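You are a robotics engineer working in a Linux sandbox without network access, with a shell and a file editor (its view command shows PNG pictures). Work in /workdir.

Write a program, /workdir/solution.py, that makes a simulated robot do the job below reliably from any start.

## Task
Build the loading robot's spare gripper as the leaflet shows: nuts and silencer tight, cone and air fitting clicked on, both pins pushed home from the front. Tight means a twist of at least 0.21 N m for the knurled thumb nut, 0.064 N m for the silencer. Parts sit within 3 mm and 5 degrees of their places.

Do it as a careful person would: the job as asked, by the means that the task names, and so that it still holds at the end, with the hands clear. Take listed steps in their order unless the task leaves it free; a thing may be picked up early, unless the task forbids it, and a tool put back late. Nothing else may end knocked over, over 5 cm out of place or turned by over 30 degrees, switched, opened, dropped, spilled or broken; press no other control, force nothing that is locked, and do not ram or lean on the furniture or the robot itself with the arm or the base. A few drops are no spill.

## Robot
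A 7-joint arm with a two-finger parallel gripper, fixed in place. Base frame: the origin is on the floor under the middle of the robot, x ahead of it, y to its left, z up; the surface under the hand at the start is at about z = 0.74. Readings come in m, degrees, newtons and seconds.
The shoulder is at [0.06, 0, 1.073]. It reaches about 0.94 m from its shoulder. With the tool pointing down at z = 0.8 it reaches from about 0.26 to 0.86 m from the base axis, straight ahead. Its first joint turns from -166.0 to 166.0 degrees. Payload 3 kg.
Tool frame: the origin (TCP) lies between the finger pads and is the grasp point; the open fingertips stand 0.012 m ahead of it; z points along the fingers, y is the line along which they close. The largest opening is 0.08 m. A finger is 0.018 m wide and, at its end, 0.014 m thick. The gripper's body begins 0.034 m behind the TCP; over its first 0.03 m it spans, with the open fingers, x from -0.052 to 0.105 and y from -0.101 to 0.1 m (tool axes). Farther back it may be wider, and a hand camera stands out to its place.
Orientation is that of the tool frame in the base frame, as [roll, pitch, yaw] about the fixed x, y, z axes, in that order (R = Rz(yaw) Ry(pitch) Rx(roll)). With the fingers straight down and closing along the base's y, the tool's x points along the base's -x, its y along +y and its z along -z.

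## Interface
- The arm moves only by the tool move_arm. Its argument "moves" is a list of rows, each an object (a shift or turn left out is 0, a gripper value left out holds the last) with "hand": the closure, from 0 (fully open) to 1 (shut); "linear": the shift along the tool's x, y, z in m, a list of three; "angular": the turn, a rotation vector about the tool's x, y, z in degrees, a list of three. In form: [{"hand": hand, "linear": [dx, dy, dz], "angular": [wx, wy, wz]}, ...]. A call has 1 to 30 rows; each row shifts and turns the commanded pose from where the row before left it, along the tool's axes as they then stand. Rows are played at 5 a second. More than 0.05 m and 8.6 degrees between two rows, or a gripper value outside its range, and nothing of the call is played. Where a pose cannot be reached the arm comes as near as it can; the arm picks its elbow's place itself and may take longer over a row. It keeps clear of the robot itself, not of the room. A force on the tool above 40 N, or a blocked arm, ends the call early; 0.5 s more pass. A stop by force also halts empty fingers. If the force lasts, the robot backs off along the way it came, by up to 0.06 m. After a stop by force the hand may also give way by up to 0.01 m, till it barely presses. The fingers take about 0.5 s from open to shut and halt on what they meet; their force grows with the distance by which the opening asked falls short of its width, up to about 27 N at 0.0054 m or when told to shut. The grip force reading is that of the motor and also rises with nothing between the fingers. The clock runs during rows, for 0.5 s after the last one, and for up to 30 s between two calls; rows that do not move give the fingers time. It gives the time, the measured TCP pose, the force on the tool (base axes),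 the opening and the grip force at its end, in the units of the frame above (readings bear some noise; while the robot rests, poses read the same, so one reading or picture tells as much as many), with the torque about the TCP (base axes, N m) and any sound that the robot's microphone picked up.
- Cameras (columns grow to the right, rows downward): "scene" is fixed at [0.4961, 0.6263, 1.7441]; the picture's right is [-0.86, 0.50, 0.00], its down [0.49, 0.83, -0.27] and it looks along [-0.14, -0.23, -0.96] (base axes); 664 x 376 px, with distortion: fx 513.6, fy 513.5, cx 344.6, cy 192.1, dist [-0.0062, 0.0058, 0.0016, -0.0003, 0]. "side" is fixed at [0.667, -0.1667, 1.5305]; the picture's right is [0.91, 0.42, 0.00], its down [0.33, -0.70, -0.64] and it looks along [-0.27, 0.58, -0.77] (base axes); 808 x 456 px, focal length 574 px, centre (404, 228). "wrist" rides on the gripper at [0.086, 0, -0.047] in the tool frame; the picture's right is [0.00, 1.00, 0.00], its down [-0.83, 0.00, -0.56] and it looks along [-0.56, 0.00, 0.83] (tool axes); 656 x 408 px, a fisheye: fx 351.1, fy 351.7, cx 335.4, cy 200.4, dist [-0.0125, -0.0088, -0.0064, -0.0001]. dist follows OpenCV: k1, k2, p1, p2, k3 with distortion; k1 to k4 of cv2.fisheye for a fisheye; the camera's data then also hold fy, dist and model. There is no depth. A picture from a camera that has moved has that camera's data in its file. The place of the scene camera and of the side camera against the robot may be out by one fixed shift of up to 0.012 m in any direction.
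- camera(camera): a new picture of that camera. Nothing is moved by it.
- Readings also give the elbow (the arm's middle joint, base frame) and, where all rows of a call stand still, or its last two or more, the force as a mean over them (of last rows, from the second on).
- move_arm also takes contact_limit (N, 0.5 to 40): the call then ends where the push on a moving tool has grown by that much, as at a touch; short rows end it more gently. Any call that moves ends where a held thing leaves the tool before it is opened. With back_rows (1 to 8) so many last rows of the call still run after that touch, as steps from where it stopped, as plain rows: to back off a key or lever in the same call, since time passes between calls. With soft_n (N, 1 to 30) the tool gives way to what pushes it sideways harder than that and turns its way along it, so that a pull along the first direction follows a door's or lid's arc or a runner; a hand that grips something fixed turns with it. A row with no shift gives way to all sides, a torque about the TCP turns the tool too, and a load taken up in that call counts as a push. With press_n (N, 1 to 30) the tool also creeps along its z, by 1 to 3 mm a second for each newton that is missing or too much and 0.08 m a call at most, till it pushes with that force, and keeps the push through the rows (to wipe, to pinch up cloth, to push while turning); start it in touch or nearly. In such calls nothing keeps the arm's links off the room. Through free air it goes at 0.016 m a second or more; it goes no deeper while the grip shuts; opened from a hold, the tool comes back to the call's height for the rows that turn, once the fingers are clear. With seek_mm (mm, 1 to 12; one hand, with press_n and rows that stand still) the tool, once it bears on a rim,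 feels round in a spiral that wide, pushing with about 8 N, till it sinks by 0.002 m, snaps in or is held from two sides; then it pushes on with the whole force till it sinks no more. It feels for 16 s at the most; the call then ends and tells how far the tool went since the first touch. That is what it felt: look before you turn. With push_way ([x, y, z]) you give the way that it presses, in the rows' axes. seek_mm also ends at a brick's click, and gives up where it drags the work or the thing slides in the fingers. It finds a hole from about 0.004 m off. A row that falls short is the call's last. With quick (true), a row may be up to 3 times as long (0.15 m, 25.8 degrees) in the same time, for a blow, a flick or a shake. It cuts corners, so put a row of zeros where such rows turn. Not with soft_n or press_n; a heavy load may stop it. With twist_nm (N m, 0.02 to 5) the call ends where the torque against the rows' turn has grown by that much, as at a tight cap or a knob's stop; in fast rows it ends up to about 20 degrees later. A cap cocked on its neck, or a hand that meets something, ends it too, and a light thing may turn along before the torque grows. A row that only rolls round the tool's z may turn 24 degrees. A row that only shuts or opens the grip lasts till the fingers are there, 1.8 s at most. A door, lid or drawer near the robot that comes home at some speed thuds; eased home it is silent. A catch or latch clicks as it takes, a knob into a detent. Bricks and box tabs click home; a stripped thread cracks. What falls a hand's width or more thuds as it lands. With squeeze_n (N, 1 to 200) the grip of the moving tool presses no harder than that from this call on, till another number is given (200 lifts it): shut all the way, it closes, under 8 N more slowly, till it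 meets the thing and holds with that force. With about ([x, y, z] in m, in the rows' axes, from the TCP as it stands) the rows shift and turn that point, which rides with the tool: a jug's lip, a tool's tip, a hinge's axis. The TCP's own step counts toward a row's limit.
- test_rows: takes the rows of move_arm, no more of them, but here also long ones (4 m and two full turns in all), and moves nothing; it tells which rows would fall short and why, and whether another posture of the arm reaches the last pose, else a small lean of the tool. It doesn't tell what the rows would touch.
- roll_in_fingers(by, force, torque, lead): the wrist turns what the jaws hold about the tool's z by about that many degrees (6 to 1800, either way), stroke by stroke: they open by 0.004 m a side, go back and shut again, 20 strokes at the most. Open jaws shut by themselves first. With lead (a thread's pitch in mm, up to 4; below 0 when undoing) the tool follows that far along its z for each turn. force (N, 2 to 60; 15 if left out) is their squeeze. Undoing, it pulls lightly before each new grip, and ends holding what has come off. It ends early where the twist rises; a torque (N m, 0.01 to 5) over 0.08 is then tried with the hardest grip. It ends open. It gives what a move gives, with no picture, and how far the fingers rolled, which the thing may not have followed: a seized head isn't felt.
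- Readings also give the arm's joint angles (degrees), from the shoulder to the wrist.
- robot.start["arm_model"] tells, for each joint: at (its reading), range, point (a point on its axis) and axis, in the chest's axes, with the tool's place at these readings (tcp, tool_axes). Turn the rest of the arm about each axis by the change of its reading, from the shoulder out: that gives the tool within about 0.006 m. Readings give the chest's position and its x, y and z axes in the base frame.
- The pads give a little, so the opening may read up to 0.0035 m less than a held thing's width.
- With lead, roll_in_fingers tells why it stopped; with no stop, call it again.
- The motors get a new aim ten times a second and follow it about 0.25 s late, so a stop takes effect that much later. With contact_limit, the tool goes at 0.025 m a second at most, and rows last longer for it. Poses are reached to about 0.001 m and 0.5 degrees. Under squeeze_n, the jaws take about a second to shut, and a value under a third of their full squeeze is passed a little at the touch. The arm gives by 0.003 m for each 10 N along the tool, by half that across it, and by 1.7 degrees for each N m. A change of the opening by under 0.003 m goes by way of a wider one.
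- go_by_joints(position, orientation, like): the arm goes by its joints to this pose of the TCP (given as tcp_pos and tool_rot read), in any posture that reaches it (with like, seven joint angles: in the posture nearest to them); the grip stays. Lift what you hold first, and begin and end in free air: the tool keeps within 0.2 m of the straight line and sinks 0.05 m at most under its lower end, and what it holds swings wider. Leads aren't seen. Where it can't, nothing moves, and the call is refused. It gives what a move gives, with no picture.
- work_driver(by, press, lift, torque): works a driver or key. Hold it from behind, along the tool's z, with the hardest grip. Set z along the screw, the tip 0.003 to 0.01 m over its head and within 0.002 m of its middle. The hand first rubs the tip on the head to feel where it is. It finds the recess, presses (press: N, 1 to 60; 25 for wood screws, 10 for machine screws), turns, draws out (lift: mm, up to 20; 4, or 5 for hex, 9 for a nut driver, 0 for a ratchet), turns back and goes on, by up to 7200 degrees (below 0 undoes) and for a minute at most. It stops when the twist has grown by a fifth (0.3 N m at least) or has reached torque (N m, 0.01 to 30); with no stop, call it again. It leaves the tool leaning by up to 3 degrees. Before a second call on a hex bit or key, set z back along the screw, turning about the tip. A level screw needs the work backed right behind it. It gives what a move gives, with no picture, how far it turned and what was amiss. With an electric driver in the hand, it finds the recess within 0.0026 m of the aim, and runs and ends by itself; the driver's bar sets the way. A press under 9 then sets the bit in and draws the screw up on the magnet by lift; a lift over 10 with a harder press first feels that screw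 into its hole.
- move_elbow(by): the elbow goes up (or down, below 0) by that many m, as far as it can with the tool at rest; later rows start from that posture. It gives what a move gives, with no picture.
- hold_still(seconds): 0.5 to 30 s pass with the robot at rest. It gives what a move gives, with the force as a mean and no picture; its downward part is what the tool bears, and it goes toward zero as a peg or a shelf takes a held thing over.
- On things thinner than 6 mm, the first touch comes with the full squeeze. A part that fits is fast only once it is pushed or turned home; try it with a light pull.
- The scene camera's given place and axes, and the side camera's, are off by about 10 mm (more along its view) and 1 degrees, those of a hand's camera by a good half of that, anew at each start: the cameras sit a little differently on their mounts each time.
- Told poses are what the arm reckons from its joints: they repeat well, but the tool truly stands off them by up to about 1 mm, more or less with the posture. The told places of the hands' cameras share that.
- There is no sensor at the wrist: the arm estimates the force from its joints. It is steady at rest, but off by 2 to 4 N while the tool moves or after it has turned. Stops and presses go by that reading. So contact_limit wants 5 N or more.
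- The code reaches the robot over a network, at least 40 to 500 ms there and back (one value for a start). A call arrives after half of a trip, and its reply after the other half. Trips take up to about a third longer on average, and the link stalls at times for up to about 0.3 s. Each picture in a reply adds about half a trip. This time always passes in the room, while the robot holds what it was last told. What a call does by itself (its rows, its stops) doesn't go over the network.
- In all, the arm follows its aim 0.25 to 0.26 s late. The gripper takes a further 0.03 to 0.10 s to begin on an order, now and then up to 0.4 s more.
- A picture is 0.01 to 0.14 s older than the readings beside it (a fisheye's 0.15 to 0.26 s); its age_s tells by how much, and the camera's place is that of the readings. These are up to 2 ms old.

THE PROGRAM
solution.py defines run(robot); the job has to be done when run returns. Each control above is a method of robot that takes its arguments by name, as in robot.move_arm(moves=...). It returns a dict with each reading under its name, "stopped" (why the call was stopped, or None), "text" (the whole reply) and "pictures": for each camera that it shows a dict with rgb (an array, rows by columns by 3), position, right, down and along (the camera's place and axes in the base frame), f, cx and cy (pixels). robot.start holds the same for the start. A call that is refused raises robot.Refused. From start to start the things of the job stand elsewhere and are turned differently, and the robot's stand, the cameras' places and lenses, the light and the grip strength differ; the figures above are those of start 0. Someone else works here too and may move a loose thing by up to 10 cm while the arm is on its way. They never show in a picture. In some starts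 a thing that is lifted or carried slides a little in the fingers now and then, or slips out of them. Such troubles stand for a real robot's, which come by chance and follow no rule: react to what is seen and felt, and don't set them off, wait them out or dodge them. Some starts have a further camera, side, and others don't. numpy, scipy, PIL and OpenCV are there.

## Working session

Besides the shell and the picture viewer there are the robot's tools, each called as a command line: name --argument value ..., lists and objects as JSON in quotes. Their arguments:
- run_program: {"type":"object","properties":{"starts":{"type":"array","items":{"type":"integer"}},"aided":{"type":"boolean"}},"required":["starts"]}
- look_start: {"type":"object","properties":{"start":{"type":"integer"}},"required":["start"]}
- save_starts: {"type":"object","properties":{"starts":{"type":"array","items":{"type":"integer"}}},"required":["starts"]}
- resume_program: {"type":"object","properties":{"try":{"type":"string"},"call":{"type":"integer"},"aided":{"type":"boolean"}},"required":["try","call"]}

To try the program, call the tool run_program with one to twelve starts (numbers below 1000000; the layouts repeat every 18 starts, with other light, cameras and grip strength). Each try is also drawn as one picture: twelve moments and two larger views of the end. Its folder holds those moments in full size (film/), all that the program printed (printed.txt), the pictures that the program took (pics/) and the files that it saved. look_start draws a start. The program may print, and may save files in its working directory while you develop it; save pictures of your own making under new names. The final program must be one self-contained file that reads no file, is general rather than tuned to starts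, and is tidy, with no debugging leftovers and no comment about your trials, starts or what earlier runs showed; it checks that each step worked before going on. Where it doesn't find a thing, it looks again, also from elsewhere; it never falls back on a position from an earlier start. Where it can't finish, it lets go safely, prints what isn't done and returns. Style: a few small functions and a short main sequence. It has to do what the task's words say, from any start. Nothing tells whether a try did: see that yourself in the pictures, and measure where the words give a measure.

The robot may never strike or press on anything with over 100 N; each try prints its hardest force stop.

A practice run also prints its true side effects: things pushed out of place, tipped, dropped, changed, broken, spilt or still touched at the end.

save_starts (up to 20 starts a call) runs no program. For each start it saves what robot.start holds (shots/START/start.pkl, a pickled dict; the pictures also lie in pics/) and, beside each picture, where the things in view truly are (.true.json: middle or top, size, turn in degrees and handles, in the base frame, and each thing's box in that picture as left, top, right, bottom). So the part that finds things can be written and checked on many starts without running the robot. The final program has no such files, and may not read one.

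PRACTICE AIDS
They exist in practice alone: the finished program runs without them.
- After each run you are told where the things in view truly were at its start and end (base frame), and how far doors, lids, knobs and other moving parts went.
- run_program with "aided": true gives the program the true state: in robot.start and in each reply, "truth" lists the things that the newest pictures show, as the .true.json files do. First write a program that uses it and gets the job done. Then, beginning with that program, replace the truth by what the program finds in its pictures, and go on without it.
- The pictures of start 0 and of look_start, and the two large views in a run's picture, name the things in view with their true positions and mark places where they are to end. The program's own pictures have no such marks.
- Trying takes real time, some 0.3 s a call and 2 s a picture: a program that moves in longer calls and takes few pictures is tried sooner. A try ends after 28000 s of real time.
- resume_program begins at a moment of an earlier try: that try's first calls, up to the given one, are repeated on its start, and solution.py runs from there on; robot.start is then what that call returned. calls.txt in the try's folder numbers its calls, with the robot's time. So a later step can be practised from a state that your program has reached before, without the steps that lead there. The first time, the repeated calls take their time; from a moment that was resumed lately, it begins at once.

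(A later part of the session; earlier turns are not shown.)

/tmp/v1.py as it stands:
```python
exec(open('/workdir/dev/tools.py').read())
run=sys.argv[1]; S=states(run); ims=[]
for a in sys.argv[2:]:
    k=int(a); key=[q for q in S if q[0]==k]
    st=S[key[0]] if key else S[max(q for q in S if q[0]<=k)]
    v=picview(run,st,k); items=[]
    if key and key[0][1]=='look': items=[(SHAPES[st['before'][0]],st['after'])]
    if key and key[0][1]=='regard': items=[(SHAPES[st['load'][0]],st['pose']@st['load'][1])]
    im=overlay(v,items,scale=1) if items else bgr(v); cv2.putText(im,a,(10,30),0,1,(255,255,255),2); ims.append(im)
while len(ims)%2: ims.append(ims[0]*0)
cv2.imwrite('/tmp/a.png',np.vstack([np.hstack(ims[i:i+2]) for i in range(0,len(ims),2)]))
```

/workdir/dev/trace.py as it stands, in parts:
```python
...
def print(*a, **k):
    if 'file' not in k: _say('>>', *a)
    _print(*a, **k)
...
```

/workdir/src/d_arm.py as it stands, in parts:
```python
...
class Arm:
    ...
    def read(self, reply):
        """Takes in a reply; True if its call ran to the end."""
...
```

```bash
cd /workdir && cat src/c_view.py src/f_find.py
```

```text
# ---------------------------------------------------------------- pictures

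def sample(image, pixels):
    flat = np.asarray(pixels, np.float32).reshape(-1, 2)
    rows = np.vstack([flat, np.zeros((1000 - len(flat) % 1000, 2), np.float32)]).reshape(-1, 1000, 2)
    values = cv2.remap(image, rows, None, cv2.INTER_CUBIC, borderMode=cv2.BORDER_CONSTANT)
    return values.reshape((-1,) + image.shape[2:])[:len(flat)].reshape(pixels.shape[:-1] + image.shape[2:])


def ramp(x, low, high):
    return np.clip((x - low) / (high - low), 0, 1)


def stains_of(rgb, mat):
    """For each of COLOURS, how much each pixel has it. Hues and brightness count against the mat's near by."""
    r, g, b = np.moveaxis(np.log((rgb + 8) / (mat + 8), dtype=np.float32), 2, 0)
    warmth, pallor, light = r - b, (r + b) / 2 - g, (r + g + b) / 3
    bare = np.float32((abs(warmth) < 0.08) & (abs(pallor) < 0.035) & (light > -0.6))
    light -= cv2.blur(light * bare, (151, 151)) / (cv2.blur(bare, (151, 151)) + 0.02)
    warm, ruddy, plain = ramp(warmth, 0.32, 0.5), ramp(pallor, 0.22, 0.36), ramp(abs(warmth), 0.45, 0.25)
    yellowish, pale = ramp(pallor + 0.2 * warmth, 0.18, 0.1), ramp(pallor, 0.025, 0.06) * plain
    maps = {'': 0 * light,
            'blue': ramp(-warmth, 0.25, 0.55),
            'red': warm * ruddy,
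            'brass': warm * yellowish,
            'bronze': warm * (1 - ruddy) * ramp(warmth, 1.2, 1.0),
            'orange': ramp(warmth, 0.45, 0.7) * (1 - ruddy) * (1 - yellowish),
            'black': np.maximum(pale * ramp(light, -0.35, -0.65), plain * ramp(light, -0.55, -0.85)),
            'grey': pale * ramp(warmth, 0.11, 0.05) * ramp(light, -1.05, -0.8),
            'white': pale * ramp(light, 0.05, 0.2),
            'cream': pale * ramp(warmth, 0.05, 0.11) * ramp(light, -0.7, -0.45),
            'paper': pale * ramp(light, -0.7, -0.45)}
    return np.array([255 * maps[colour] for colour in COLOURS], np.uint8)


class View:
    """A picture of the wrist camera. Its true pose is the told one times the mount's error."""

    def __init__(self, picture, opening, mount, mat):
        self.picture, self.opening = picture, opening
        axes = Rotation.from_matrix(np.c_[picture['right'], picture['down'], picture['along']]).as_matrix()
        self.told = frame(axes, np.array(picture['position']) * 1000)
        self.pose = self.told @ mount
        self.focal = np.array([picture['f'], picture['fy']])
        self.centre = np.array([picture['cx'], picture['cy']])
        self.bend = np.r_[picture['dist'][::-1], 1]
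        rgb = cv2.GaussianBlur(picture['rgb'].astype(np.float32), (0, 0), 0.6)
        self.tone = 2 * rgb - rgb.mean(2, keepdims=True)
        self.stains = stains_of(cv2.GaussianBlur(rgb, (0, 0), 0.6), mat)
        self.free = self.beside_fingers(opening, CAMERA @ mount)
        self.screens = []

    def beside_fingers(self, opening, camera):
        """A mask of the pixels that show the room."""
        free = np.zeros(self.tone.shape[:2], np.uint8)
        free[3:-3, 3:-3] = 1
        rows, columns = np.indices(free.shape)
        free[np.hypot(columns - self.centre[0], rows - self.centre[1]) > 0.96 * self.focal[0]] = 0
        for finger in finger_corners(opening, 1.0):
            cv2.fillConvexPoly(free, cv2.convexHull(self.pixels(carry(inv(camera), finger)).astype(np.int32)), 0)
        return free

    def unmasked(self):
        view = copy.copy(self)
        view.free = np.ones_like(self.free)
        return view

    def among(self, things, point):
        """The same picture, in which those of the things that stand near a point may hide something."""
        view = copy.copy(self)
        view.screens = [thing for thing in things if 0 < norm(thing.middle - point) < 160]
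        return view

    def hides(self, point):
        eye = self.pose[:3, 3]
        return first_hits(self.screens, point[None], eye)[0][0] < norm(point - eye)

    def blank_plate(self, base):
        """Keeps the base's bright plate from counting as grey."""
        outline = cv2.convexHull(self.project(carry(base, PLATE.edges[:, 0])).astype(np.int32))
        plate = cv2.fillConvexPoly(np.zeros_like(self.free), outline, 1)
        grey = self.stains[COLOURS.index('grey')]
        np.minimum(grey, 255 - plate * self.stains[COLOURS.index('white')], out=grey)

    def pixels(self, points):
        """Where points given in the camera's frame show."""
        r = np.hypot(points[..., 0], points[..., 1])
        angle = np.minimum(np.arctan2(r, points[..., 2]), 1.35)
        bent = angle * np.polyval(self.bend, angle * angle) / np.maximum(r, 1e-9)
        return self.centre + self.focal * points[..., :2] * bent[..., None]

    def project(self, points):
        return self.pixels(carry(inv(self.pose), points))

    def cells(self, pixels):
        """The row and column of each pixel."""
        return tuple(np.clip(pixels[..., 1 - k] + 0.5, 0, self.free.shape[k] - 1).astype(int) for k in (0, 1))

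    def shows(self, pixels):
        return self.free[self.cells(pixels)] > 0

    def stain(self, colour, points):
        """How much each point has the colour (an index into COLOURS), and whether it is in sight."""
        cells = self.cells(self.project(points))
        return self.stains[(colour,) + cells] / 255, self.free[cells] > 0

    def nearness(self, points):
        """How much the picture counts at each point."""
        return np.minimum(300 / norm(points - self.pose[:3, 3], axis=-1), 1.2) ** 4

    def lacks(self, thing):
        """Whether the bare mat shows where a thing near by should be."""
        pixels = self.project(carry(thing.pose, thing.shape.skin[::5]))
        in_sight = norm(thing.middle - self.pose[:3, 3]) < 400 and self.shows(pixels).mean() > 0.7
        return in_sight and self.stains.max(0)[self.cells(pixels[self.shows(pixels)])].mean() < 80

    def edges_of(self, shape, T):
        """The edge points in sight of a shape posed at T in the camera's frame, and whether each is on its outline."""
        index, outer = shape.seen_from(inv(T)[:3, 3])
        for screen in self.screens:
            into = inv(screen.pose) @ self.pose
            keep = ~screen.shape.hides(carry(into @ T, shape.edges[index, 0]), into[:3, 3])
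            index, outer = index[keep], outer[keep]
        return index, outer

    def outline(self, shape, T):
        """The same as indices, pixels and normals."""
        index, _ = self.edges_of(shape, T)
        point, tangent = shape.edges[index, 0], shape.edges[index, 1]
        at = self.pixels(carry(T, point))
        along = unit(self.pixels(carry(T, point + 0.1 * tangent)) - at)
        return index, at, np.c_[-along[:, 1], along[:, 0]]

    def edges_near(self, shape, T, reach):
        """The picture's edges within reach of a shape's: index, pixel, normal and weight of each."""
        index, at, normal = self.outline(shape, T)
        steps = np.arange(-reach - 1, reach + 1.01, 0.5)
        line = at[:, None] + steps[:, None] * normal[:, None]
        keep = self.shows(line).all(1)
        index, at, normal = index[keep], at[keep], normal[keep]
        profile = sample(self.tone, line[keep])
        slope = norm(profile[:, 2:] - profile[:, :-2], axis=2)
        before, here, after, steps = slope[:, :-2], slope[:, 1:-1], slope[:, 2:], steps[2:-2]
        peak = (here >= before) & (here > after)
        best = np.arange(len(at)), (np.sqrt(here) * peak * np.exp(-0.85 * (steps / reach) ** 2)).argmax(1)
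        bulge = np.minimum(before[best] - 2 * here[best] + after[best], -1e-6)
        offset = steps[best[1]] + np.clip(0.25 * (before[best] - after[best]) / bulge, -0.5, 0.5)
        return index, at + offset[:, None] * normal, normal, np.clip((here[best] - 4) / 20, 0, 1) * peak[best]


def fit(place, spread, reaches=(5, 3, 2, 1.5, 1.5)):
    """Lays shapes on the pictures' edges. place(x) lists (view, shape, pose in the camera's frame).

    x starts at zero and is expected within spread. Returns x and the share of edge points that agree.
    """
    x, prior = np.zeros(len(spread)), 1 / np.square(spread)
    for reach in reaches:
        found = [view.edges_near(shape, T, reach) for view, shape, T in place(x)]
        clear = np.concatenate([edge[3] for edge in found])

        def misses(x):
            return np.concatenate([((view.pixels(carry(T, shape.edges[i, 0])) - at) * normal).sum(1)
                                   for (view, shape, T), (i, at, normal, _) in zip(place(x), found)])

        miss = misses(x)
        J = np.array([(misses(x + 0.01 * e) - miss) / 0.01 for e in np.eye(len(x))]).T
        step = np.zeros(len(x))
        for _ in range(6):
            weight = clear / (1 + ((miss + J @ step) / (0.3 * reach)) ** 2)
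            step = -np.linalg.solve(J.T * weight @ J + np.diag(prior), J.T @ (weight * miss) + prior * x)
        x = x + step
    return x, np.sum((abs(miss + J @ step) < 0.9) & (clear > 0.15)) / max(len(miss), 12)


def colour_match(views, shape, T, offsets=np.zeros((1, 3)), band=1.6):
    """For each offset of a shape from T: how much of its colour lies just inside its outline, and just outside."""
    inside, outside, count = np.zeros((3, len(offsets)))
    for view in views:
        eye = (inv(T) @ view.pose)[:3, 3]
        index, outer = view.edges_of(shape, inv(view.pose) @ T)
        index = index[outer][::1 + outer.sum() // 50]
        point, tangent, a, b = shape.edges[index].transpose(1, 0, 2)
        out = band * unit(np.cross(tangent, point - eye))
        out *= np.sign((out * (a + b)).sum(1, keepdims=True))
        keep = ~shape.hides(eye + 3 * (point + out - eye), eye)
        (within, seen), (without, clear) = [
            view.stain(shape.colours[index[keep]], carry(T, (point + s * out)[keep]) + offsets[:, None]) for s in SIDES]
        seen &= clear
        inside, outside, count = inside + (within * seen).sum(1), outside + (without * seen).sum(1), count + seen.sum(1)
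    return inside / (count + 3), outside / (count + 3)


# ---------------------------------------------------------------- finding the parts

@functools.cache
def rests(kind):
    """The poses in which a part can rest on a level surface, the upright one first."""
    shape = SHAPES[kind]
    planes = ConvexHull(shape.corners).equations
    feet = shape.mass - (planes @ np.r_[shape.mass, 1])[:, None] * planes[:, :3]
    poses = {}
    for *down, height in planes[(feet @ planes[:, :3].T + planes[:, 3]).max(1) < 0.01]:
        axes = Rotation.align_vectors([-Z], [down])[0].as_matrix()
        poses[round(down[2], 1), round(abs(down[0])) if kind in FLAT_SIDED else 0] = frame(axes, -height * Z)
    return [poses[key] for key in sorted(poses) if key[0] < 1 or kind not in EITHER_END_UP + ('pad',)]


def key_solid(kind):
    """The piece of a part that is easiest to spot."""
    solids = [solid for solid in SHAPES[kind].solids if solid.volume > 800]
    return min(solids, key=lambda solid: COLOURS.index(solid.colour))


def ground(points, fixtures):
    """Bench points raised onto the plates that lie there, and which of them are clear of the leaflet."""
    points, clear = points.copy(), np.ones(points.shape[:-1], bool)
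    for fixture in fixtures:
        plate = fixture.shape.solids[0].corners
        local = carry(inv(fixture.pose), points)[..., :2]
        over = ((local > plate.min(0)[:2] - 2) & (local < plate.max(0)[:2] + 2)).all(-1)
        if fixture.kind == 'leaflet':
            clear &= ~over
        else:
            points[over, 2] = carry(fixture.pose, plate)[:, 2].max()
    return points, clear


def patches(views, colour, points, clear):
    """The groups of clear bench points over which most pictures show a colour."""
    share = np.zeros(points.shape[:2])
    for height in (5, 13, 35) if colour == 'blue' else (5, 13):
        votes, count = 0, 0.05
        for view in views:
            stain, seen = view.stain(COLOURS.index(colour), points + height * Z)
            weight = seen * view.nearness(points)
            votes, count = votes + stain * weight, count + weight
        share = np.maximum(share, votes / count * clear)
    for contour in cv2.findContours(np.uint8(share > 0.58), cv2.RETR_EXTERNAL, cv2.CHAIN_APPROX_NONE)[0]:
        area = cv2.drawContours(np.zeros(share.shape, np.uint8), [contour], 0, 1, -1)
        if 4 <= area.sum() < 3000:
            yield points[cv2.dilate(area, np.ones((3, 3))) > 0]


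def best_views(views, point, count=4):
    """A few pictures that show a point from near by, and from different sides."""
    left, chosen = [view for view in views if view.shows(view.project(point))], []

    def cost(view):
        sight = view.pose[:3, 3] - point
        alike = max([unit(sight) @ unit(other.pose[:3, 3] - point) for other in chosen], default=0)
        return norm(sight) + 150 * max(alike, 0) ** 8 + 100 * (not view.shows(view.project(point + circle(35))).all())

    while left and len(chosen) < count:
        chosen.append(min(left, key=cost))
        left.remove(chosen[-1])
    return chosen


def best_fit(views, kind, poses, spots, band):
    """The thing whose colours match best among the poses, each moved to each of the spots."""
    middle, best = spots.mean(0), Thing(kind, poses[0], -1)
    for pose in poses:
        score = np.subtract(*colour_match(views, SHAPES[kind], shift(*middle) @ pose, spots - middle, band))
        if score.max() > best.score:
            best = Thing(kind, shift(*spots[score.argmax()]) @ pose, score.max())
    return best


def closer(views, thing, band):
    """A thing found with a wide band round its outline, found again with a narrow one."""
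    spin = 100 * band / np.ptp(thing.shape.corners, axis=0).max()
    poses = [turn(z=yaw) @ shift(*-thing.middle) @ thing.pose for yaw in np.linspace(-1.5, 1.5, 7) * spin]
    reach = (-1.5 * band, 1.51 * band)
    return best_fit(views, thing.kind, poses, grid(shift(*thing.middle), reach, reach, band * 0.3).reshape(-1, 3), 2.5)


def refined(views, thing, pivot, spread, reaches=(5, 3, 2, 1.5), by_colour=0.5):
    """The thing laid on the pictures' edges, with a score for how well edges and colours agree.

    spread tells how far it may be shifted along and turned about the axes of the pivot.
    """
    def pose(x):
        return pivot @ nudge(x) @ inv(pivot) @ thing.pose

    x, share = fit(lambda x: [(view, thing.shape, inv(view.pose) @ pose(x)) for view in views], spread, reaches)
    match = max(np.subtract(*colour_match(views, thing.shape, pose(x)))[0], -0.2)
    return Thing(thing.kind, pose(x), (1 - by_colour) * share + by_colour * match)


def stands(thing):
    return abs(thing.pose[2, 2]) > 0.97


def at_rest(views, thing, floor):
    """A resting thing refined, as far as its support leaves it free."""
    aloft = carry(thing.pose, thing.shape.corners)[:, 2].min() - floor
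    on_bench = aloft < 2.2
    thing = Thing(thing.kind, shift(z=-aloft * on_bench) @ thing.pose)
    lean = 0.02 if stands(thing) else 0.5 if on_bench else 2.5
    return refined(views, thing, shift(*thing.middle), [4, 4, 0.1 if on_bench else 1.5, lean, lean, 5])


def guesses(views, kind, spots):
    """For each way that a part can rest, its likeliest pose with its key solid over one of the spots."""
    size = np.ptp(SHAPES[kind].corners, axis=0).max()
    band = np.clip(size / 25, 2.2, 8)
    spots = spots[np.unique((spots / (1.3 * band)).round(), axis=0, return_index=True)[1]]
    for rest in rests(kind):
        rest = shift(*-carry(rest, key_solid(kind).corners.mean(0))[:2]) @ rest
        upright = abs(rest[2, 2]) > 0.97
        turns = 1 if upright and kind not in FLAT_SIDED else 180 if upright else 360
        yaws = np.arange(0, turns, min(230 * band / size, 20))
        thing = best_fit(views, kind, [turn(z=yaw) @ rest for yaw in yaws], spots, band)
        if thing.score > 0.3:
            yield closer(views, thing, band) if band > 2.5 else thing


def parts_on(views, kinds, spots, floor):
    """What may stand on a patch of spots; where the best guess leaves many of them bare, more is looked for there."""
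    for _ in range(3):
        near_by = best_views(views, spots.mean(0) + 15 * Z)
        rough = sorted((thing for kind in kinds for thing in guesses(near_by[:3], kind, spots)), key=lambda t: -t.score)
        fine = [at_rest(near_by, thing, floor) for thing in rough[:5] if thing.score > rough[0].score - 0.25]
        yield from fine
        if not fine:
            break
        best = max(fine, key=lambda thing: thing.score)
        spots = spots[cKDTree(carry(best.pose, best.shape.skin)[:, :2]).query(spots[:, :2])[0] > 9]
        if len(spots) < 20:
            break


def resting_parts(views, wanted, points, fixtures):
    """What may rest on the bench points, or on the plates there, of the wanted kinds."""
    floor = points[0, 0, 2]
    points, clear = ground(points, fixtures)
    for colour in {key_solid(kind).colour for kind in wanted}:
        kinds = [kind for kind in wanted if key_solid(kind).colour == colour]
        for spots in patches(views, colour, points, clear & ((colour != 'grey') | (points[..., 2] < floor + 20))):
            yield from parts_on(views, kinds, spots, floor)


def first_hits(things, points, eye):
    """On the line from the eye through each point: how far off the first of the things is, and its colour."""
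    sight, depth, colours = unit(points - eye), np.full(len(points), 1000.0), np.zeros(len(points), int)
    for thing in things:
        size, into = norm(np.ptp(thing.shape.corners, axis=0)) / 2, inv(thing.pose)
        index = np.flatnonzero(norm(np.cross(sight, thing.middle - eye), axis=1) < size)
        for solid in thing.shape.solids:
            hit = 1000 * (1 - solid.crossing(carry(into, eye + 1000 * sight[index]), carry(into, eye), 1.5))
            colours[index[hit < depth[index]]] = COLOURS.index(solid.colour)
            depth[index] = np.minimum(depth[index], hit)
    return depth, colours


def stained(views, colour, points, known):
    """Those points in the room at which several pictures show a colour that no known thing accounts for."""
    for things, least in (((), 0.3), (known, 0.65)):
        witnesses, votes, count = 0, 0, 0.1
        for view in views:
            (stain, seen), eye = view.stain(colour, points), view.pose[:3, 3]
            depth, behind = first_hits(things, points, eye)
            seen &= (norm(points - eye, axis=1) < depth) & (behind != colour) & (behind != COLOURS.index('paper'))
            weight = seen * view.nearness(points)
            witnesses, votes, count = witnesses + stain * seen, votes + stain * weight, count + weight
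        points = points[(witnesses > 2.3) & (votes / count > least)]
    return points


def cube(middle, step, count=1):
    return middle + step * np.array(list(itertools.product(range(-count, count + 1), repeat=3)))


def unlike(a, b):
    along = (a.pose[:3, :3] * b.pose[:3, :3]).sum(0)
    return along[2] < 0.93 or a.kind in FLAT_SIDED and abs(along[0]) < 0.93


def tumbled(views, kind, lump):
    """Several unlike poses in which a part that is turned any way may fill a lump of points, by colour alone."""
    shape, random = SHAPES[kind], np.random.default_rng(0)
    anchor = mass_of([solid for solid in shape.solids if solid.colour == key_solid(kind).colour])
    size = np.ptp(shape.corners, axis=0).max()
    band = np.clip(size / 20, 2.5, 8)
    spots = np.vstack([random.permutation(lump)[:60], cube(lump.mean(0), 1.3 * band)])
    turns = Rotation.random(800 if kind in FLAT_SIDED else 400, random).as_matrix()
    rough = [best_fit(views, kind, [frame(axes, -axes @ anchor)], spots, band) for axes in turns]
    for _ in range(10):
        thing = max(rough, key=lambda other: other.score)
        rough = [other for other in rough if unlike(other, thing)]
        for scale in (1, 0.6, 0.3) if thing.score > 0.2 else ():
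            middle = carry(thing.pose, anchor)
            poses = [turn(*v) @ shift(*-middle) @ thing.pose for v in cube(0, scale * 200 * band / size)]
            thing = best_fit(views, kind, poses, cube(middle, scale * band), max(scale * band, 2))
        if thing.score > 0.25:
            yield from (thing, Thing(kind, thing.pose @ shift(*anchor) @ turn(x=180) @ shift(*-anchor)))


def stray_parts(views, kind, points, known):
    """What may lie anyhow among the points in the room, also on known things or against them, of one kind."""
    points = stained(views, COLOURS.index(key_solid(kind).colour), points, known)
    for _ in range(7):
        if len(points) < 8:
            break
        middle = points[cKDTree(points).query_ball_point(points, 12, return_length=True).argmax()]
        close = norm(points - middle, axis=1) < 0.7 * np.ptp(SHAPES[kind].corners, axis=0).max()
        near_by = best_views([view for view in views if not view.among(known, middle).hides(middle)], middle)
        among = [view.among(known, middle) for view in near_by]
        for thing in tumbled(near_by, kind, points[close]):
            for reaches in ((8, 6, 4, 3), (5, 3, 2, 1.5)):
                thing = refined(among, thing, shift(*thing.middle), [3, 3, 3, 6, 6, 6], reaches)
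            yield Thing(kind, thing.pose, thing.score - 0.05)
        points = points[~close]


def choose(found, wanted, known):
    """The best of the found parts that have room and score enough: of each kind, as many as are wanted at the most."""
    parts = []
    for thing in sorted(found, key=lambda thing: -thing.score - 0.03 * (thing.pose[2, 2] > 0.97)):
        free = not any(thing.overlaps(other) for other in parts + known)
        if free and thing.score > 0.42 and sum(part.kind == thing.kind for part in parts) < wanted[thing.kind]:
            parts.append(thing)
    return parts


def find_fixture(views, kind, base, xs, ys):
    """A rack or the leaflet, which stand roughly square to the base within the given part of its frame."""
    poses = [turn(z=heading(base[:3, 0]) + yaw) for yaw in range(-20, 21, 4)]
    spots = grid(base @ shift(z=BENCH), xs, ys, 12.0).reshape(-1, 3)
    return at_rest(views, closer(views, best_fit(views, kind, poses, spots, 9), 9), spots[0, 2])
```

```bash
cd /workdir && cat dev/trace.py dev/mk.sh dev/build.sh dev/tools.py dev/lg.py dev/v1.py; cat /tmp/t65.py
```

```text
# ======== dev tracing (not part of the final program)
import pickle as _pk, time as _tm, traceback as _tb
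_K = {'seal collar': 'collar', 'cylinder barrel': 'barrel', 'piston': 'piston', 'return spring': 'spring', 'gripper head': 'head', 'rod bush': 'bush',
      'gripper jaw': 'jaw', 'lock pin': 'pin', 'jaw pad': 'pad', 'drive cone': 'cone', 'knurled thumb nut': 'nut', 'air fitting': 'fitting'}
np.set_printoptions(suppress=True, precision=1, linewidth=200)
class _Rec:
    def __init__(s, r):
        s.r = r; s.start = r.start; s.Refused = r.Refused; s.k = RESUME[1] if RESUME else 0; s.last = r.start; s.truth = r.start.get('truth'); s.log = open('log.txt', 'w'); s.tr = open('trace.txt', 'w'); s.pic = 0; s.states = {}; s.seen = {}
    def __getattr__(s, name):
        def f(**kw):
            o = getattr(s.r, name)(**kw); s.k += 1
            if 'tcp_pos' in o: s.last = o
            if name == 'camera':
                s.truth = o.get('truth'); s.pic = s.k
                for n in {t['name'] for t in s.truth or []}:
                    s.seen = {q: t for q, t in s.seen.items() if q[0] != n or len([1 for t in s.truth if t['name'] == n]) < KIT.get(_K.get(n), 1)}
                    for t in s.truth:
                        if t['name'] == n: s.seen[n, tuple(np.round(t['centre'], 2))] = t
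            lines = [l for l in o['text'].split('\n') if not l.startswith(('chest', 'elbow', 'joints allow', 'truth'))]
            s.log.write(f"#{s.k} {name} n={len(kw.get('moves', []))} { {k: v for k, v in kw.items() if k != 'moves'} } " + ' | '.join(lines)[:900] + '\n'); s.log.flush()
            if name != 'camera' and ('leant' in o['text'] or 'passed its limit' in o['text'] or 'blocked' in o['text'] or 'left the tool' in o['text'] or 'heard' in o['text'] or 'seek_mm' in kw or 'short: row' in o['text'] or 'fell short' in o['text'] or 'out of reach' in o['text']):
                _say('    !', [l[:150] for l in lines if not l.startswith(('t:', 'tcp', 'tool', 'wrist', 'grip', 'joint', 'mean', 'stops so', 'hardest'))])
            return o
        return f
def _say(*a): print(f'#{_R.k} {_R.last.get("t", 0):.0f}s', *a, file=_R.tr, flush=True)
def _true(thing):
    L = [t for t in _R.truth or [] if _K.get(t['name']) == thing.kind]
    if not L: return ''
    t = min(L, key=lambda t: norm(np.array(t['centre']) * 1000 - thing.middle))
    return f"err {(thing.middle - np.array(t['centre']) * 1000) @ _C.base[:3, :3]} tilt {t.get('tilt')}"
def _keep(tag, **kw):
    c = _C
    _R.states[_R.k, tag] = dict(base=c.base, mount=c.arm.mount, mat=c.arm.mat, opening=c.arm.opening, pic=_R.pic, pose=c.arm.pose, load=c.load and (c.load.kind, c.load.held, c.load.width), truth=_R.truth,
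        **{n: [(t.kind, t.pose) for t in getattr(c, n)] for n in ('built', 'loose', 'fixtures')}, **kw)
    _pk.dump(_R.states, open('states.pkl', 'wb'))
_seen = []
def _wrap(name, before=None, after=None, owner=None):
    g = getattr(owner, name) if owner else globals()[name]
    def f(*a, **k):
        ctx = before(*a, **k) if before else None
        t0 = _tm.process_time(); r = g(*a, **k)
        if after: after(r, ctx, *a, **k)
        return r
    setattr(owner, name, f) if owner else globals().__setitem__(name, f)
def _setc(c, *a):
    global _C; _C = c
def _loc(t): return f'{t.kind}{carry(inv(_C.base), t.middle).round().astype(int).tolist()}' + ('' if t.pose[2, 2] > .97 else f'z{t.pose[2, 2]:.1f}') + f' {t.score:.2f}'
_wrap('refined', after=lambda r, c, *a, **k: _seen.append(r))
_wrap('__init__', _setc, lambda r, c, cell, arm: _say('base', gap(np.eye(4), cell.base), 'mount', gap(np.eye(4), arm.mount)), Cell)
_wrap('take_stock', lambda c, *a, **k: len(c.loose), lambda r, n, c, v, *a, **k: _say('  stock', len(v), [_loc(t) + ' ' + _true(t) for t in c.loose[n:] if k or t.pose[2, 2] < .97 or t.score < .55], 'missing', dict(c.missing()), _where(c.missing())), Cell)
_wrap('look', None, lambda v, _, a: setattr(v, 'k', _R.k), Arm)
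def _where(kinds): return [(_K[n], carry(inv(_C.base), np.array(t['centre']) * 1000).round().astype(int).tolist(), t.get('tilt')) for (n, i), t in _R.seen.items() if _K.get(n) in kinds]
def _strays(v, kind, *a):
    _C.thorough = getattr(_C, 'thorough', 0) + 1
    if _C.thorough > 3 and DROP: raise _GiveUp()
    _keep('stray', views=[(w.k, w.opening) for w in v], kind=kind, seen=dict(_R.seen)); t0 = _tm.process_time()
    L = sorted(_stray(v, kind, *a), key=lambda t: -t.score); _say('  strays', round(_tm.process_time() - t0), 's', [_loc(t) for t in L[:3]]); return L
_stray, stray_parts = stray_parts, _strays
class _GiveUp(Exception): pass
_go, _build = Cell.go, build
def _dropping_go(c, target):
    if c.load and c.drop:
        c.drop = False; arm = c.arm
        def play(rows, **o):
            del arm.play; rows = [dict(r) for r in rows][:30]; k = int(_rng.integers(int(.3 * len(rows)), len(rows)))
            rows[k]['hand'] = 1 - (c.load.width + 7) / 80; arm.play(rows[:k + 3]); arm.grip(0); _say('  DROP row', k, 'of', len(rows), carry(inv(c.base), arm.pose[:3, 3]).round()); return False
        arm.play = play
    _go(c, target)
def _dropping_build(c, step):
    c.drop, c.thorough = _rng.random() < DROP * (.6 if step.kind in ('fitting', 'silencer', 'collar', 'barrel') else 1), 0
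    try: _build(c, step)
    except (Trouble, _GiveUp) as e:
        _say('  FAILED', step.kind, e)
        if not DROP or step.kind in ('collar', 'barrel', 'piston', 'head', 'jaw'): raise Trouble('gave up')
        c.built.append(Thing(step.kind, c.base @ step.seat))
Cell.go, build = _dropping_go, _dropping_build
_wrap('build', lambda c, s: (_say(s.kind.upper(), 'cpu', round(_tm.process_time())), _keep('build')))
_wrap('plan_for', None, lambda p, _, c, t, e, d: _say('  plan', _loc(t), p and f'c{p.cost:.1f} lean {lean(p.hand):.0f}/{lean(p.end @ inv(p.held)):.0f} roll {wrist_roll(p.hand):.0f}/{wrist_roll(p.end @ inv(p.held)):.0f} w{p.width} at {inv(p.held)[:3, 3]}'))
_wrap('look_closely', lambda c, t, h, l: t.pose, lambda r, p, c, t, h, l: (_say('  look', r, [round(float(s.score), 2) for s in _seen[-2:]], 'moved', gap(p, t.pose), _true(t)), _keep('look', before=(t.kind, p), after=t.pose)))
_wrap('grasp', None, lambda r, _, c, t, p: _say('  grasp w', round(c.arm.opening, 1), 'off', gap(p.hand, c.arm.pose), 'F', c.arm.force, 'g', _R.last['grip_force']))
_wrap('regard', lambda c: (_seen.clear(), c.load.held)[1], lambda r, h, c: (_say('  regard', r, len(_seen), gap(np.eye(4), c.load.held @ inv(h)), round(float(_seen[0].score), 2), round(float(max(s.score for s in _seen)), 2), _true(Thing(c.load.kind, c.arm.pose @ c.load.held))), _keep('regard', before=h)))
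_wrap('way_left', None, lambda r, _, c, seat: _lefts.append(round(float(r), 1)) if not _lefts or abs(_lefts[-1] - r) > .15 else 0)
_lefts = []
_wrap('push_home', lambda *a: _lefts.clear(), lambda r, _, c, s, seat: _say('  push', r, _lefts, 'at', (inv(seat) @ c.arm.pose @ c.load.held)[:3, 3], 'F', c.arm.force, 'J', np.round(c.arm.joints).astype(int).tolist()))
_wrap('start_thread', None, lambda r, _, c, s, a: _say('  thread caught', round(a), 'left', round(way_left(c, c.base @ s.seat), 1)))
_rolls = []
_wrap('roll', lambda a, *x, **k: wrist_roll(a.pose), lambda r, w, a, *x, **k: k and _rolls.append(f'{w - wrist_roll(a.pose):.0f}{"" if r else "!"}'), Arm)
_wrap('forget', lambda c, t: _tb.extract_stack()[-3].name != 'approach' and _say('  FORGET', _loc(t), _true(t)), None, Cell)
_wrap('swing', None, lambda r, _, c, s: _rolls.append(f'[{wrist_roll(r[0]):.0f}/{r[1]}]'))
_wrap('straighten', lambda a, t: list(a.joints), lambda r, j, a, t: abs(j[2]) > 22 and _say('  straighten', np.round(j).astype(int).tolist(), '>', np.round(a.joints).astype(int).tolist()), Arm)
_wrap('fasten', lambda *a: _rolls.clear(), lambda r, _, c, s, seat: _say('  fasten', r, ' '.join(_rolls), 'left', round(way_left(c, seat), 1) if c.load else None, 'F', c.arm.force))
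_wrap('inspect', lambda *a: _seen.clear(), lambda r, _, c, s, a: (_say('  inspect', r if r is None else round(r, 1), [(round(float((inv(c.base @ s.seat) @ t.pose)[2, 3]), 1), round(float(t.score), 2)) for t in _seen[:1] + sorted(_seen[1:], key=lambda t: -t.score)[:2]], _true(Thing(s.kind, c.base @ s.seat))), _keep('inspect', step=STEPS.index(s) if 0 else [i for i, q in enumerate(STEPS) if q is s][0])))
_wrap('set_down', lambda c, p: _say('  set down at', carry(inv(c.base), p[:3, 3])))
_print = print
def print(*a, **k):
    if 'file' not in k: _say('>>', *a)
    _print(*a, **k)
_run = run
def run(robot):
    global _R, STEPS, _rng; _R = _Rec(robot); _rng = np.random.default_rng(int(robot.start['pictures']['wrist']['rgb'].sum()))
    if RESUME:
        st = _pk.loads(RESUME[0])
        def init(c, arm):
            _setc(c); c.arm, c.base, arm.mount, arm.mat = arm, st['base'], st['mount'], st['mat']; c.floor = c.base[2, 3] + BENCH; c.load = None; c.lost_at = None; c.asides = itertools.cycle((-100, 50, 100, -50))
            for n in ('built', 'loose', 'fixtures'): setattr(c, n, [Thing(*t) for t in st[n]])
        Cell.__init__ = init; STEPS = STEPS[len(st['built']) - 1:][:RESUME[2]]
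    try: _run(_R)
    except Exception: _tb.print_exc(); _say(_tb.format_exc())
#!/bin/bash
# mk.sh [run call nsteps] : traced dev build
cd /workdir; python3 - "$@" <<'P'
import sys,pickle
a=sys.argv[1:]
if a:
    st=pickle.load(open(f'runs/{a[0]}/states.pkl','rb'))[int(a[1]),'build']; st.pop('truth')
    open('/tmp/resume.py','w').write(f'\nRESUME = ({pickle.dumps(st)!r}, {a[1]}, {a[2]})\n')
else: open('/tmp/resume.py','w').write('\nRESUME = None\n')
P
echo "DROP = ${DROP:-0}" >> /tmp/resume.py
dev/build.sh /tmp/resume.py dev/trace.py
#!/bin/bash
# build.sh [extra dev files...]
cd /workdir; cat src/[a-y]_*.py "$@" > solution.py; python3 -c "import ast;ast.parse(open('solution.py').read())"
import glob,pickle,sys,time,json,os
sys.path.insert(0,'/workdir/dev')
for _f in sorted(glob.glob('/workdir/src/[a-z]_*.py')): exec(compile(open(_f).read(),_f,'exec'))
from mont import mont
np.set_printoptions(suppress=True,precision=2,linewidth=170)
def raw(run,k): return pickle.load(open(f'/workdir/runs/{run}/v{k:03d}.pkl','rb'))
def view(run,k,mount=np.eye(4),mat=np.array([120.,135,115])):
    d=raw(run,k); return View(d['pic'],d['o']['gripper_width']*1000,mount,mat)
def bgr(v): return v.picture['rgb'][...,::-1].astype('uint8').copy()
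def overlay(v,items,scale=2,box=None):
    im=cv2.resize(bgr(v),None,fx=scale,fy=scale,interpolation=cv2.INTER_CUBIC); U=[]
    for s,T in items:
        idx,u,n=v.outline(s,inv(v.pose)@T); o=v.edges_of(s,inv(v.pose)@T)[1]; U.append(u)
        for p,oo in zip(u,o): cv2.circle(im,tuple(int(a) for a in (p+.5)*scale*16-8),12,(0,255,255) if oo else (255,0,255),-1,cv2.LINE_AA,4)
    if box:
        c=(U[0].min(0)+U[0].max(0))/2*scale; c=np.clip(c,box//2,np.array(im.shape[1::-1])-box//2).astype(int)
        im=im[c[1]-box//2:c[1]+box//2,c[0]-box//2:c[0]+box//2]
    return im
RUNS={s:f'011_start{s}' for s in (2,4,5,6,8,9,10,11,13,14,15,16)}
RUNS.update({s:f'005_start{s}' for s in (0,3,7,12)}); RUNS.update({1:'006_start1',17:'006_start17'})
RUNS=dict(sorted(RUNS.items()))
def cal(s): return pickle.load(open(f'/workdir/runs/{RUNS[s]}/cal2.pkl','rb'))
def survey(s):
    base,mount,n=cal(s); V=[view(RUNS[s],k,mount) for k in range(n-14,n)]; mat=mat_colour(V,base); return base,mount,[View(v.picture,v.opening,mount,mat) for v in V]
KIND = {'seal collar': 'collar', 'cylinder barrel': 'barrel', 'piston': 'piston', 'return spring': 'spring', 'gripper head': 'head', 'rod bush': 'bush',
        'gripper jaw': 'jaw', 'lock pin': 'pin', 'jaw pad': 'pad', 'drive cone': 'cone', 'knurled thumb nut': 'nut', 'air fitting': 'fitting'}
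def truth(s):
    L={}
    for f in glob.glob(f'/workdir/shots/{s}/pics/*.true.json'):
        for t in json.load(open(f))['things']: L[(t['name'],tuple(t['centre']))]=t
    return list(L.values())
def true_things(s,base):
    L=[]
    for t in truth(s):
        k=KIND[t['name']]; T=shift(*np.array(t['centre'])*1000)@turn(z=t['yaw'])
        if k=='pin': T=T@turn(x=90)
        L.append((k,T@shift(*-SHAPES[k].middle),t))
    return L
def states(run): return pickle.load(open(f'/workdir/runs/{run}/states.pkl','rb'))
def picview(run,st,k=None):
    k=k or st['pic']; calls=[int(l.split()[0][1:]) for l in open(f'/workdir/runs/{run}/log.txt') if l.split()[1]=='camera']
    F=sorted(glob.glob(f'/workdir/runs/{run}/pics/*_wrist.png'),key=lambda f:int(os.path.basename(f).split('_')[0])); f=F[len(F)-len(calls)+calls.index(k)][:-4]
    j=json.load(open(f+'.json')); j['rgb']=cv2.imread(f+'.png')[...,::-1].copy()
    return View(j,st['opening'],st['mount'],st['mat'])
def things(L): return [Thing(*t) for t in L]
import sys,re
run,a,b=sys.argv[1],int(sys.argv[2]),int(sys.argv[3])
for l in open(f'runs/{run}/log.txt'):
    k=int(l.split()[0][1:])
    if a<=k<=b:
        g=lambda n:(re.search(n+r': (\[[^\]]*\]|[-\d.]+)',l) or [0,''])[1]
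        head=l.split('} ')[0]+'}'
        st=[x for x in l.split(' | ') if 'stop' in x.lower() and 'so far' not in x and 'hardest' not in x or 'heard' in x]
        print(head.replace('move_arm ',''),'t',g(r'\bt'),g('tcp_pos'),g('tool_rot'),'F',g('wrist_force'),'T',g('wrist_torque'),'w',g('gripper_width'),g('grip_force'),[s[-130:] for s in st] or '')
"""v1.py RUN call... (or RUN:call) -> /tmp/a.png"""
exec(open('/workdir/dev/tools.py').read())
run=sys.argv[1]; ims=[]
if os.path.exists('/tmp/a.png'): os.remove('/tmp/a.png')
for a in sys.argv[2:]:
    if ':' in a: run,a=a.split(':')
    S=states(run); calls=[int(l.split()[0][1:]) for l in open(f'/workdir/runs/{run}/log.txt') if l.split()[1]=='camera']
    k=max(c for c in calls if c<=int(a)); key=[q for q in S if q[0]==k]
    st=S[key[0]] if key else S[max(q for q in S if q[0]<=k)]
    v=picview(run,st,k); items=[]
    if key and key[0][1]=='look': items=[(SHAPES[st['before'][0]],st['after'])]
    if key and key[0][1]=='regard': items=[(SHAPES[st['load'][0]],st['pose']@st['load'][1])]
    im=overlay(v,items,scale=1) if items else bgr(v); cv2.putText(im,f'{run[9:]}:{k}',(10,30),0,.8,(255,255,255),2); ims.append(im)
while len(ims)%2: ims.append(ims[0]*0)
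cv2.imwrite('/tmp/a.png',np.vstack([np.hstack(ims[i:i+2]) for i in range(0,len(ims),2)]))
exec(open('/workdir/dev/tools.py').read())
st=states('015_start124')[842,'look']; c=Cell.__new__(Cell); c.base=st['base']; c.floor=c.base[2,3]+BENCH
c.built,c.loose,c.fixtures=[things(st[n]) for n in ('built','loose','fixtures')]; t0=time.time()
p=likely_plan(c,c.loose[0],STEPS[-1],c.loose[0]); print(p.cost,p.width,lean(p.hand),wrist_roll(p.hand),norm(forearm_at(p.hand)[:3,3]-SHOULDER),time.time()-t0)
for s in range(18):
    b=pickle.load(open(f'/tmp/found{s}.pkl','rb'))[0]
    print(s,round(norm((b[:3,3]-SHOULDER)[:2])),[[round(min(strain(T),99)) for T in all_round(b,a)] for a in (-20,20)]) if s%3==0 else 0
```

```bash
cd /workdir && for s in 206 200 199; do echo "=== $s"; grep -n "did not get" runs/016_start$s/trace.txt | head -3; done; head -40 runs/016_start206/trace.txt | cut -c1-220
```

```text
=== 206
10:#47 102s >> Trying again: the arm did not get to where it was sent.
=== 200
411:#855 1941s >> Trying again: the arm did not get to where it was sent.
415:#857 1944s >> Trying again: the arm did not get to where it was sent.
419:#859 1947s >> Trying again: the arm did not get to where it was sent.
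=== 199
195:#916 1636s >> Trying again: the arm did not get to where it was sent.
#22 34s   straighten [17, 26, -28, 98, 12, 72, -8] > [-26, -12, 0, 131, 0, 61, 0]
#32 48s   straighten [8, 7, 29, 123, -3, 73, 2] > [53, -12, 2, 131, 1, 61, 0]
#34 50s   stock 14 ['pin[189, -124, -16]z0.0 0.87 err [-0.   1.4 -0. ] tilt 5', 'pin[250, -124, -16]z-0.0 0.84 err [0.2 1.3 0.1] tilt 5'] missing {} []
#34 50s base [565.4 130.6 772.   -0.    0.  -89.9] mount [ 0.6  1.4 -4.8 -0.5 -0.4  1. ]
#34 50s FITTING cpu 46
#36 86s   look True [0.8, 0.82] moved [ 0.7 -0.1 -0.9  0.  -0.   9. ] err [-0.5  1.6 -0.9] tilt 0
#37 86s   plan fitting[300, 76, -8] 0.66 c4.6 lean 0/0 roll -32/95 w15.8 at [ 0. -0. 27.]
#44 97s   grasp w 14.5 off [-0.   0.2  0.1  0.1 -0.2 -0. ] F [ 0.8 -1.8  0.2] g 26.9
#47 102s   DROP row 11 of 25 [112.   8. 143.]
#47 102s >> Trying again: the arm did not get to where it was sent.
#47 102s   set down at [ 359.9 -185.   -31. ]
#50 108s   regard True 21 [ 1.4 -0.1 -1.9  0.2 -0.3 -0. ] 0.66 0.66 err [ 0.1  0.7 -0. ] tilt 2
#57 121s   inspect None [(-1.3, 0.03), (7.6, 0.08), (3.5, 0.07)] err [  3.5  16.3 -68. ] tilt 20
#61 129s   straighten [3, -5, -25, 136, -2, 61, 2] > [-48, -12, -2, 130, 0, 61, 0]
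#65 134s   stock 3 [] missing {'fitting': 1} [('fitting', [495, -110, 202], 14)]
#70 146s   straighten [16, 33, 42, 93, -21, 76, 14] > [38, -12, 1, 131, 0, 61, 0]
#82 165s   straighten [5, -3, -23, 134, -1, 70, 1] > [22, -12, -2, 131, -1, 61, 1]
#88 173s   stock 12 [] missing {'fitting': 1} [('fitting', [-404, -196, 193], 23)]
#100 192s   strays 2 s []
#100 192s   stock 18 [] missing {'fitting': 1} [('fitting', [2, 33, 207], 6)]
#108 210s   straighten [28, 25, -29, 99, 12, 72, -8] > [-18, -12, 1, 131, 0, 61, 0]
#120 228s   stock 9 [] missing {'fitting': 1} [('fitting', [-285, -135, 194], 23)]
#122 233s   straighten [19, 24, 33, 102, -11, 80, 8] > [21, -12, 2, 131, 0, 61, 77]
#134 250s   strays 2 s []
#134 250s   stock 15 [] missing {'fitting': 1} [('fitting', [17, 30, 206], 6)]
#144 269s   straighten [19, 26, -31, 98, 13, 72, -8] > [-27, -12, 0, 131, 0, 61, 0]
#154 286s   straighten [8, 8, 28, 122, -4, 73, 3] > [52, -12, 2, 131, 1, 61, -1]
#156 288s   stock 9 [] missing {'fitting': 1} [('fitting', [-375, -148, 191], 23)]
#161 298s     ! ['heard: thud']
#164 302s   straighten [37, 22, -29, 102, 16, 87, 7] > [11, -12, 0, 131, 0, 61, -23]
#170 310s   strays 2 s []
#170 310s   stock 15 [] missing {'fitting': 1} [('fitting', [-51, 86, -24], 91)]
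#180 330s   straighten [8, 26, -24, 96, 10, 72, -6] > [-29, -12, -2, 131, 0, 61, 0]
#190 346s   straighten [4, 3, 26, 128, -1, 71, 1] > [50, -12, 2, 131, 0, 61, 0]
#192 349s   stock 9 ['fitting[-52, 86, -24]z0.0 0.84 err [-0.8  0.6  0.2] tilt 91'] missing {} []
#194 354s   look True [0.88, 0.9] moved [ 0.2  0.   0.1  0.3 -0.1  0. ] err [-0.8  0.5  0.2] tilt 91
#194 354s   plan fitting[-52, 86, -24]z0.0 0.84 None
#194 354s   plan fitting[-52, 86, -24]z0.0 0.84 None
#194 354s   plan fitting[-52, 86, -24]z0.0 0.84 None
#194 354s   plan fitting[-52, 86, -24]z0.0 0.84 None
```

```bash
cd /workdir && python3 dev/lg.py 016_start206 44 60 | cut -c1-260; python3 dev/v1.py 016_start206 50 57 65 88
```

```text
#44 n=2 {} t 96.8 [0.6417, -0.1693, 0.7732] [-179.9, 0.2, 176.5] F [0.7, -1.8, 0.2] T [0.21, 0.21, 0.08] w 0.0145 26.9 
#45 n=3 {} t 98.0 [0.642, -0.1695, 0.7932] [-179.8, 0.2, 176.5] F [1.1, 0.4, -1.4] T [-0.05, 0.21, 0.02] w 0.0145 26.3 
#46 n=14 {} t 101.5 [0.574, 0.0186, 0.915] [-179.8, 0.5, -96.4] F [-2.1, -3.9, -3.5] T [0.23, -0.08, -0.14] w 0.0227 0.1 
#47 n=1 {'squeeze_n': 200} t 102.5 [0.5737, 0.0186, 0.9149] [-179.9, 0.6, -96.5] F [-1.7, -3.5, -2.8] T [0.16, -0.05, -0.18] w 0.0145 26.6 
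#48 n=3 {} t 103.8 [0.5743, 0.0184, 0.9346] [-179.9, 0.5, -96.5] F [-2.7, -2.6, -2.2] T [0.1, -0.11, -0.24] w 0.0145 27.2 
#49 n=15 {} t 107.5 [0.3808, -0.2301, 0.8484] [-179.9, 0.5, -96.5] F [-1.4, -3.0, -3.0] T [0.01, -0.09, -0.07] w 0.0145 27.0 
#50 camera n=0 {'camera': 'wrist'} t    F  T  w   
#51 n=2 {} t 108.9 [0.3804, -0.2282, 0.8486] [-179.9, 0.5, -96.5] F [-1.5, -5.1, -4.1] T [0.2, -0.16, -0.06] w 0.0145 26.7 
#52 n=22 {'contact_limit': 8} t 112.9 [0.3799, -0.2282, 0.7912] [179.9, 0.1, -96.5] F [-2.0, 2.0, 6.9] T [-0.15, -0.42, -0.1] w 0.0145 27.4 ["he force on the tool changed by as much as was asked; the commanded pose now lies on the row's line, as far along as t
#53 n=2 {} t 114.0 [0.3801, -0.2282, 0.7922] [179.9, 0.1, -96.5] F [-0.9, 3.0, 1.4] T [-0.25, 0.01, -0.09] w 0.0145 27.1 
#54 n=1 {'squeeze_n': 200} t 115.0 [0.3801, -0.2283, 0.7921] [179.6, 0.2, -96.5] F [-1.1, 1.4, 1.8] T [-0.14, -0.01, -0.13] w 0.0246 0.1 
#55 n=4 {} t 116.5 [0.3804, -0.228, 0.82] [179.6, 0.2, -96.5] F [-0.2, 2.7, 1.0] T [-0.13, 0.07, -0.08] w 0.0246 0.1 
#56 n=19 {} t 121.1 [0.494, 0.1904, 0.8561] [-179.9, 20.0, -179.9] F [2.6, 5.2, 3.1] T [-0.13, 0.41, -0.06] w 0.0246 0.1 
#57 camera n=0 {'camera': 'wrist'} t    F  T  w   
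#58 n=16 {} t 125.3 [0.4689, -0.1679, 0.9814] [179.7, -12.2, 157.8] F [1.3, 5.6, 2.9] T [-0.25, 0.18, 0.16] w 0.0246 0.0 
#59 camera n=0 {'camera': 'wrist'} t    F  T  w   
#60 n=4 {} t 127.0 [0.4693, -0.1675, 1.0799] [179.8, -12.2, 157.9] F [3.9, 6.0, 3.3] T [-0.18, 0.53, 0.21] w 0.0246 0.0 
```

View /tmp/a.png

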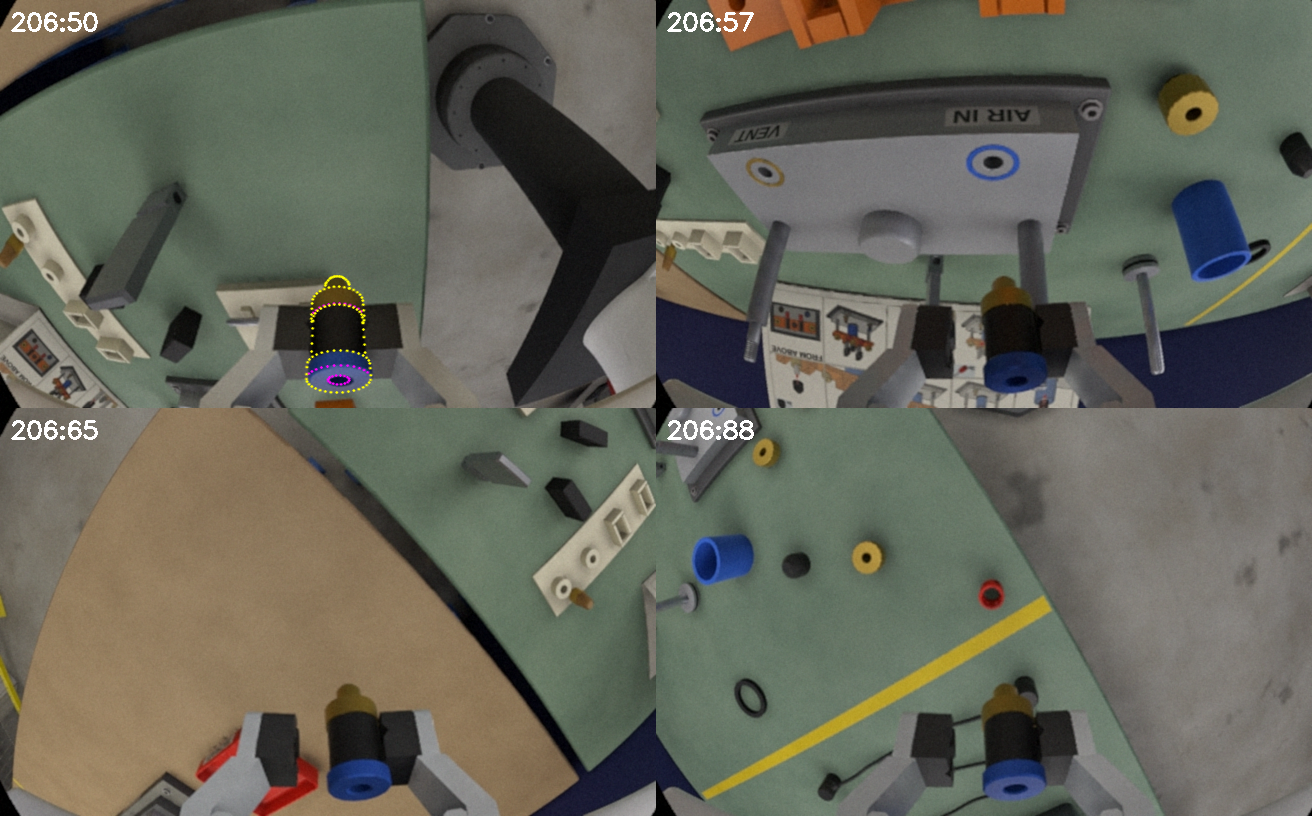

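```bash
cd /workdir && cat > /tmp/f1.py <<'E'
import sys,re,glob
for d in sorted(glob.glob(f'runs/{sys.argv[1]}_start*')):
    L=open(d+'/trace.txt').read().split('\n'); blocks=[]
    for l in L:
        if re.match(r'#\d+ \d+s [A-Z]+ cpu',l): blocks.append([l])
        elif blocks: blocks[-1].append(l)
    out=[]
    for b in blocks:
        kind=b[0].split()[2].lower(); t=' '.join(b)
        n=t.count('Trying again'); drop='DROP' in t; fail='FAILED' in t
        if drop or fail or n: out.append(f"{kind}{b[0].split()[0]}{'D' if drop else ''}{n}{'-FAIL' if fail else ''}")
    print(d[-3:],' '.join(out))
E
python3 /tmp/f1.py 016
```

```text
199 collar#182D1 spring#269D1 nut#314D1 nut#481D1 cone#718D1 jaw#786D1 jaw#8582 pin#953D1 pin#1004D1-FAIL pad#1168D10-FAIL pad#130810-FAIL
200 collar#221D1 spring#308D10-FAIL nut#5631 bush#737D1 cone#820D10-FAIL jaw#87110-FAIL
201 silencer#56D1 spring#299D1 head#363D10-FAIL
202 silencer#56D10-FAIL piston#159D1 spring#201D1 nut#266D1 jaw#644D1 pad#866D10-FAIL
203 head#254D1 nut#294D2 cone#683D1 jaw#726D1 jaw#78610-FAIL
204 fitting#34D1 collar#198D1 piston#283D1 head#322D10-FAIL
205 collar#1731 barrel#218D1 piston#287D1 head#350D1 nut#390D1 nut#57010-FAIL bush#714D3 cone#868D1 jaw#954D2 pin#1094D1 pin#11991-FAIL pad#1339D1 pad#1421D1
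206 fitting#34D10-FAIL piston#388D1 head#520D1 nut#563D1 nut#765D1 bush#964D1 cone#1033D1 jaw#1112D1 jaw#11921 pad#1295D1 pad#136010-FAIL
207 fitting#301 head#301D1 nut#344D1 nut#523D10-FAIL bush#602D1 cone#679D1 jaw#7571 jaw#773D10-FAIL
208 silencer#56D1 collar#231D1 barrel#279D1 piston#295D1 spring#343D1 head#357D1 nut#551D1-FAIL bush#716D1 jaw#804D1 pin#863D1 pin#9440-FAIL
209 collar#183D1 cone#672D10-FAIL jaw#749D1 jaw#816D1-FAIL
211 silencer#562 piston#329D1 head#397D1-FAIL
```

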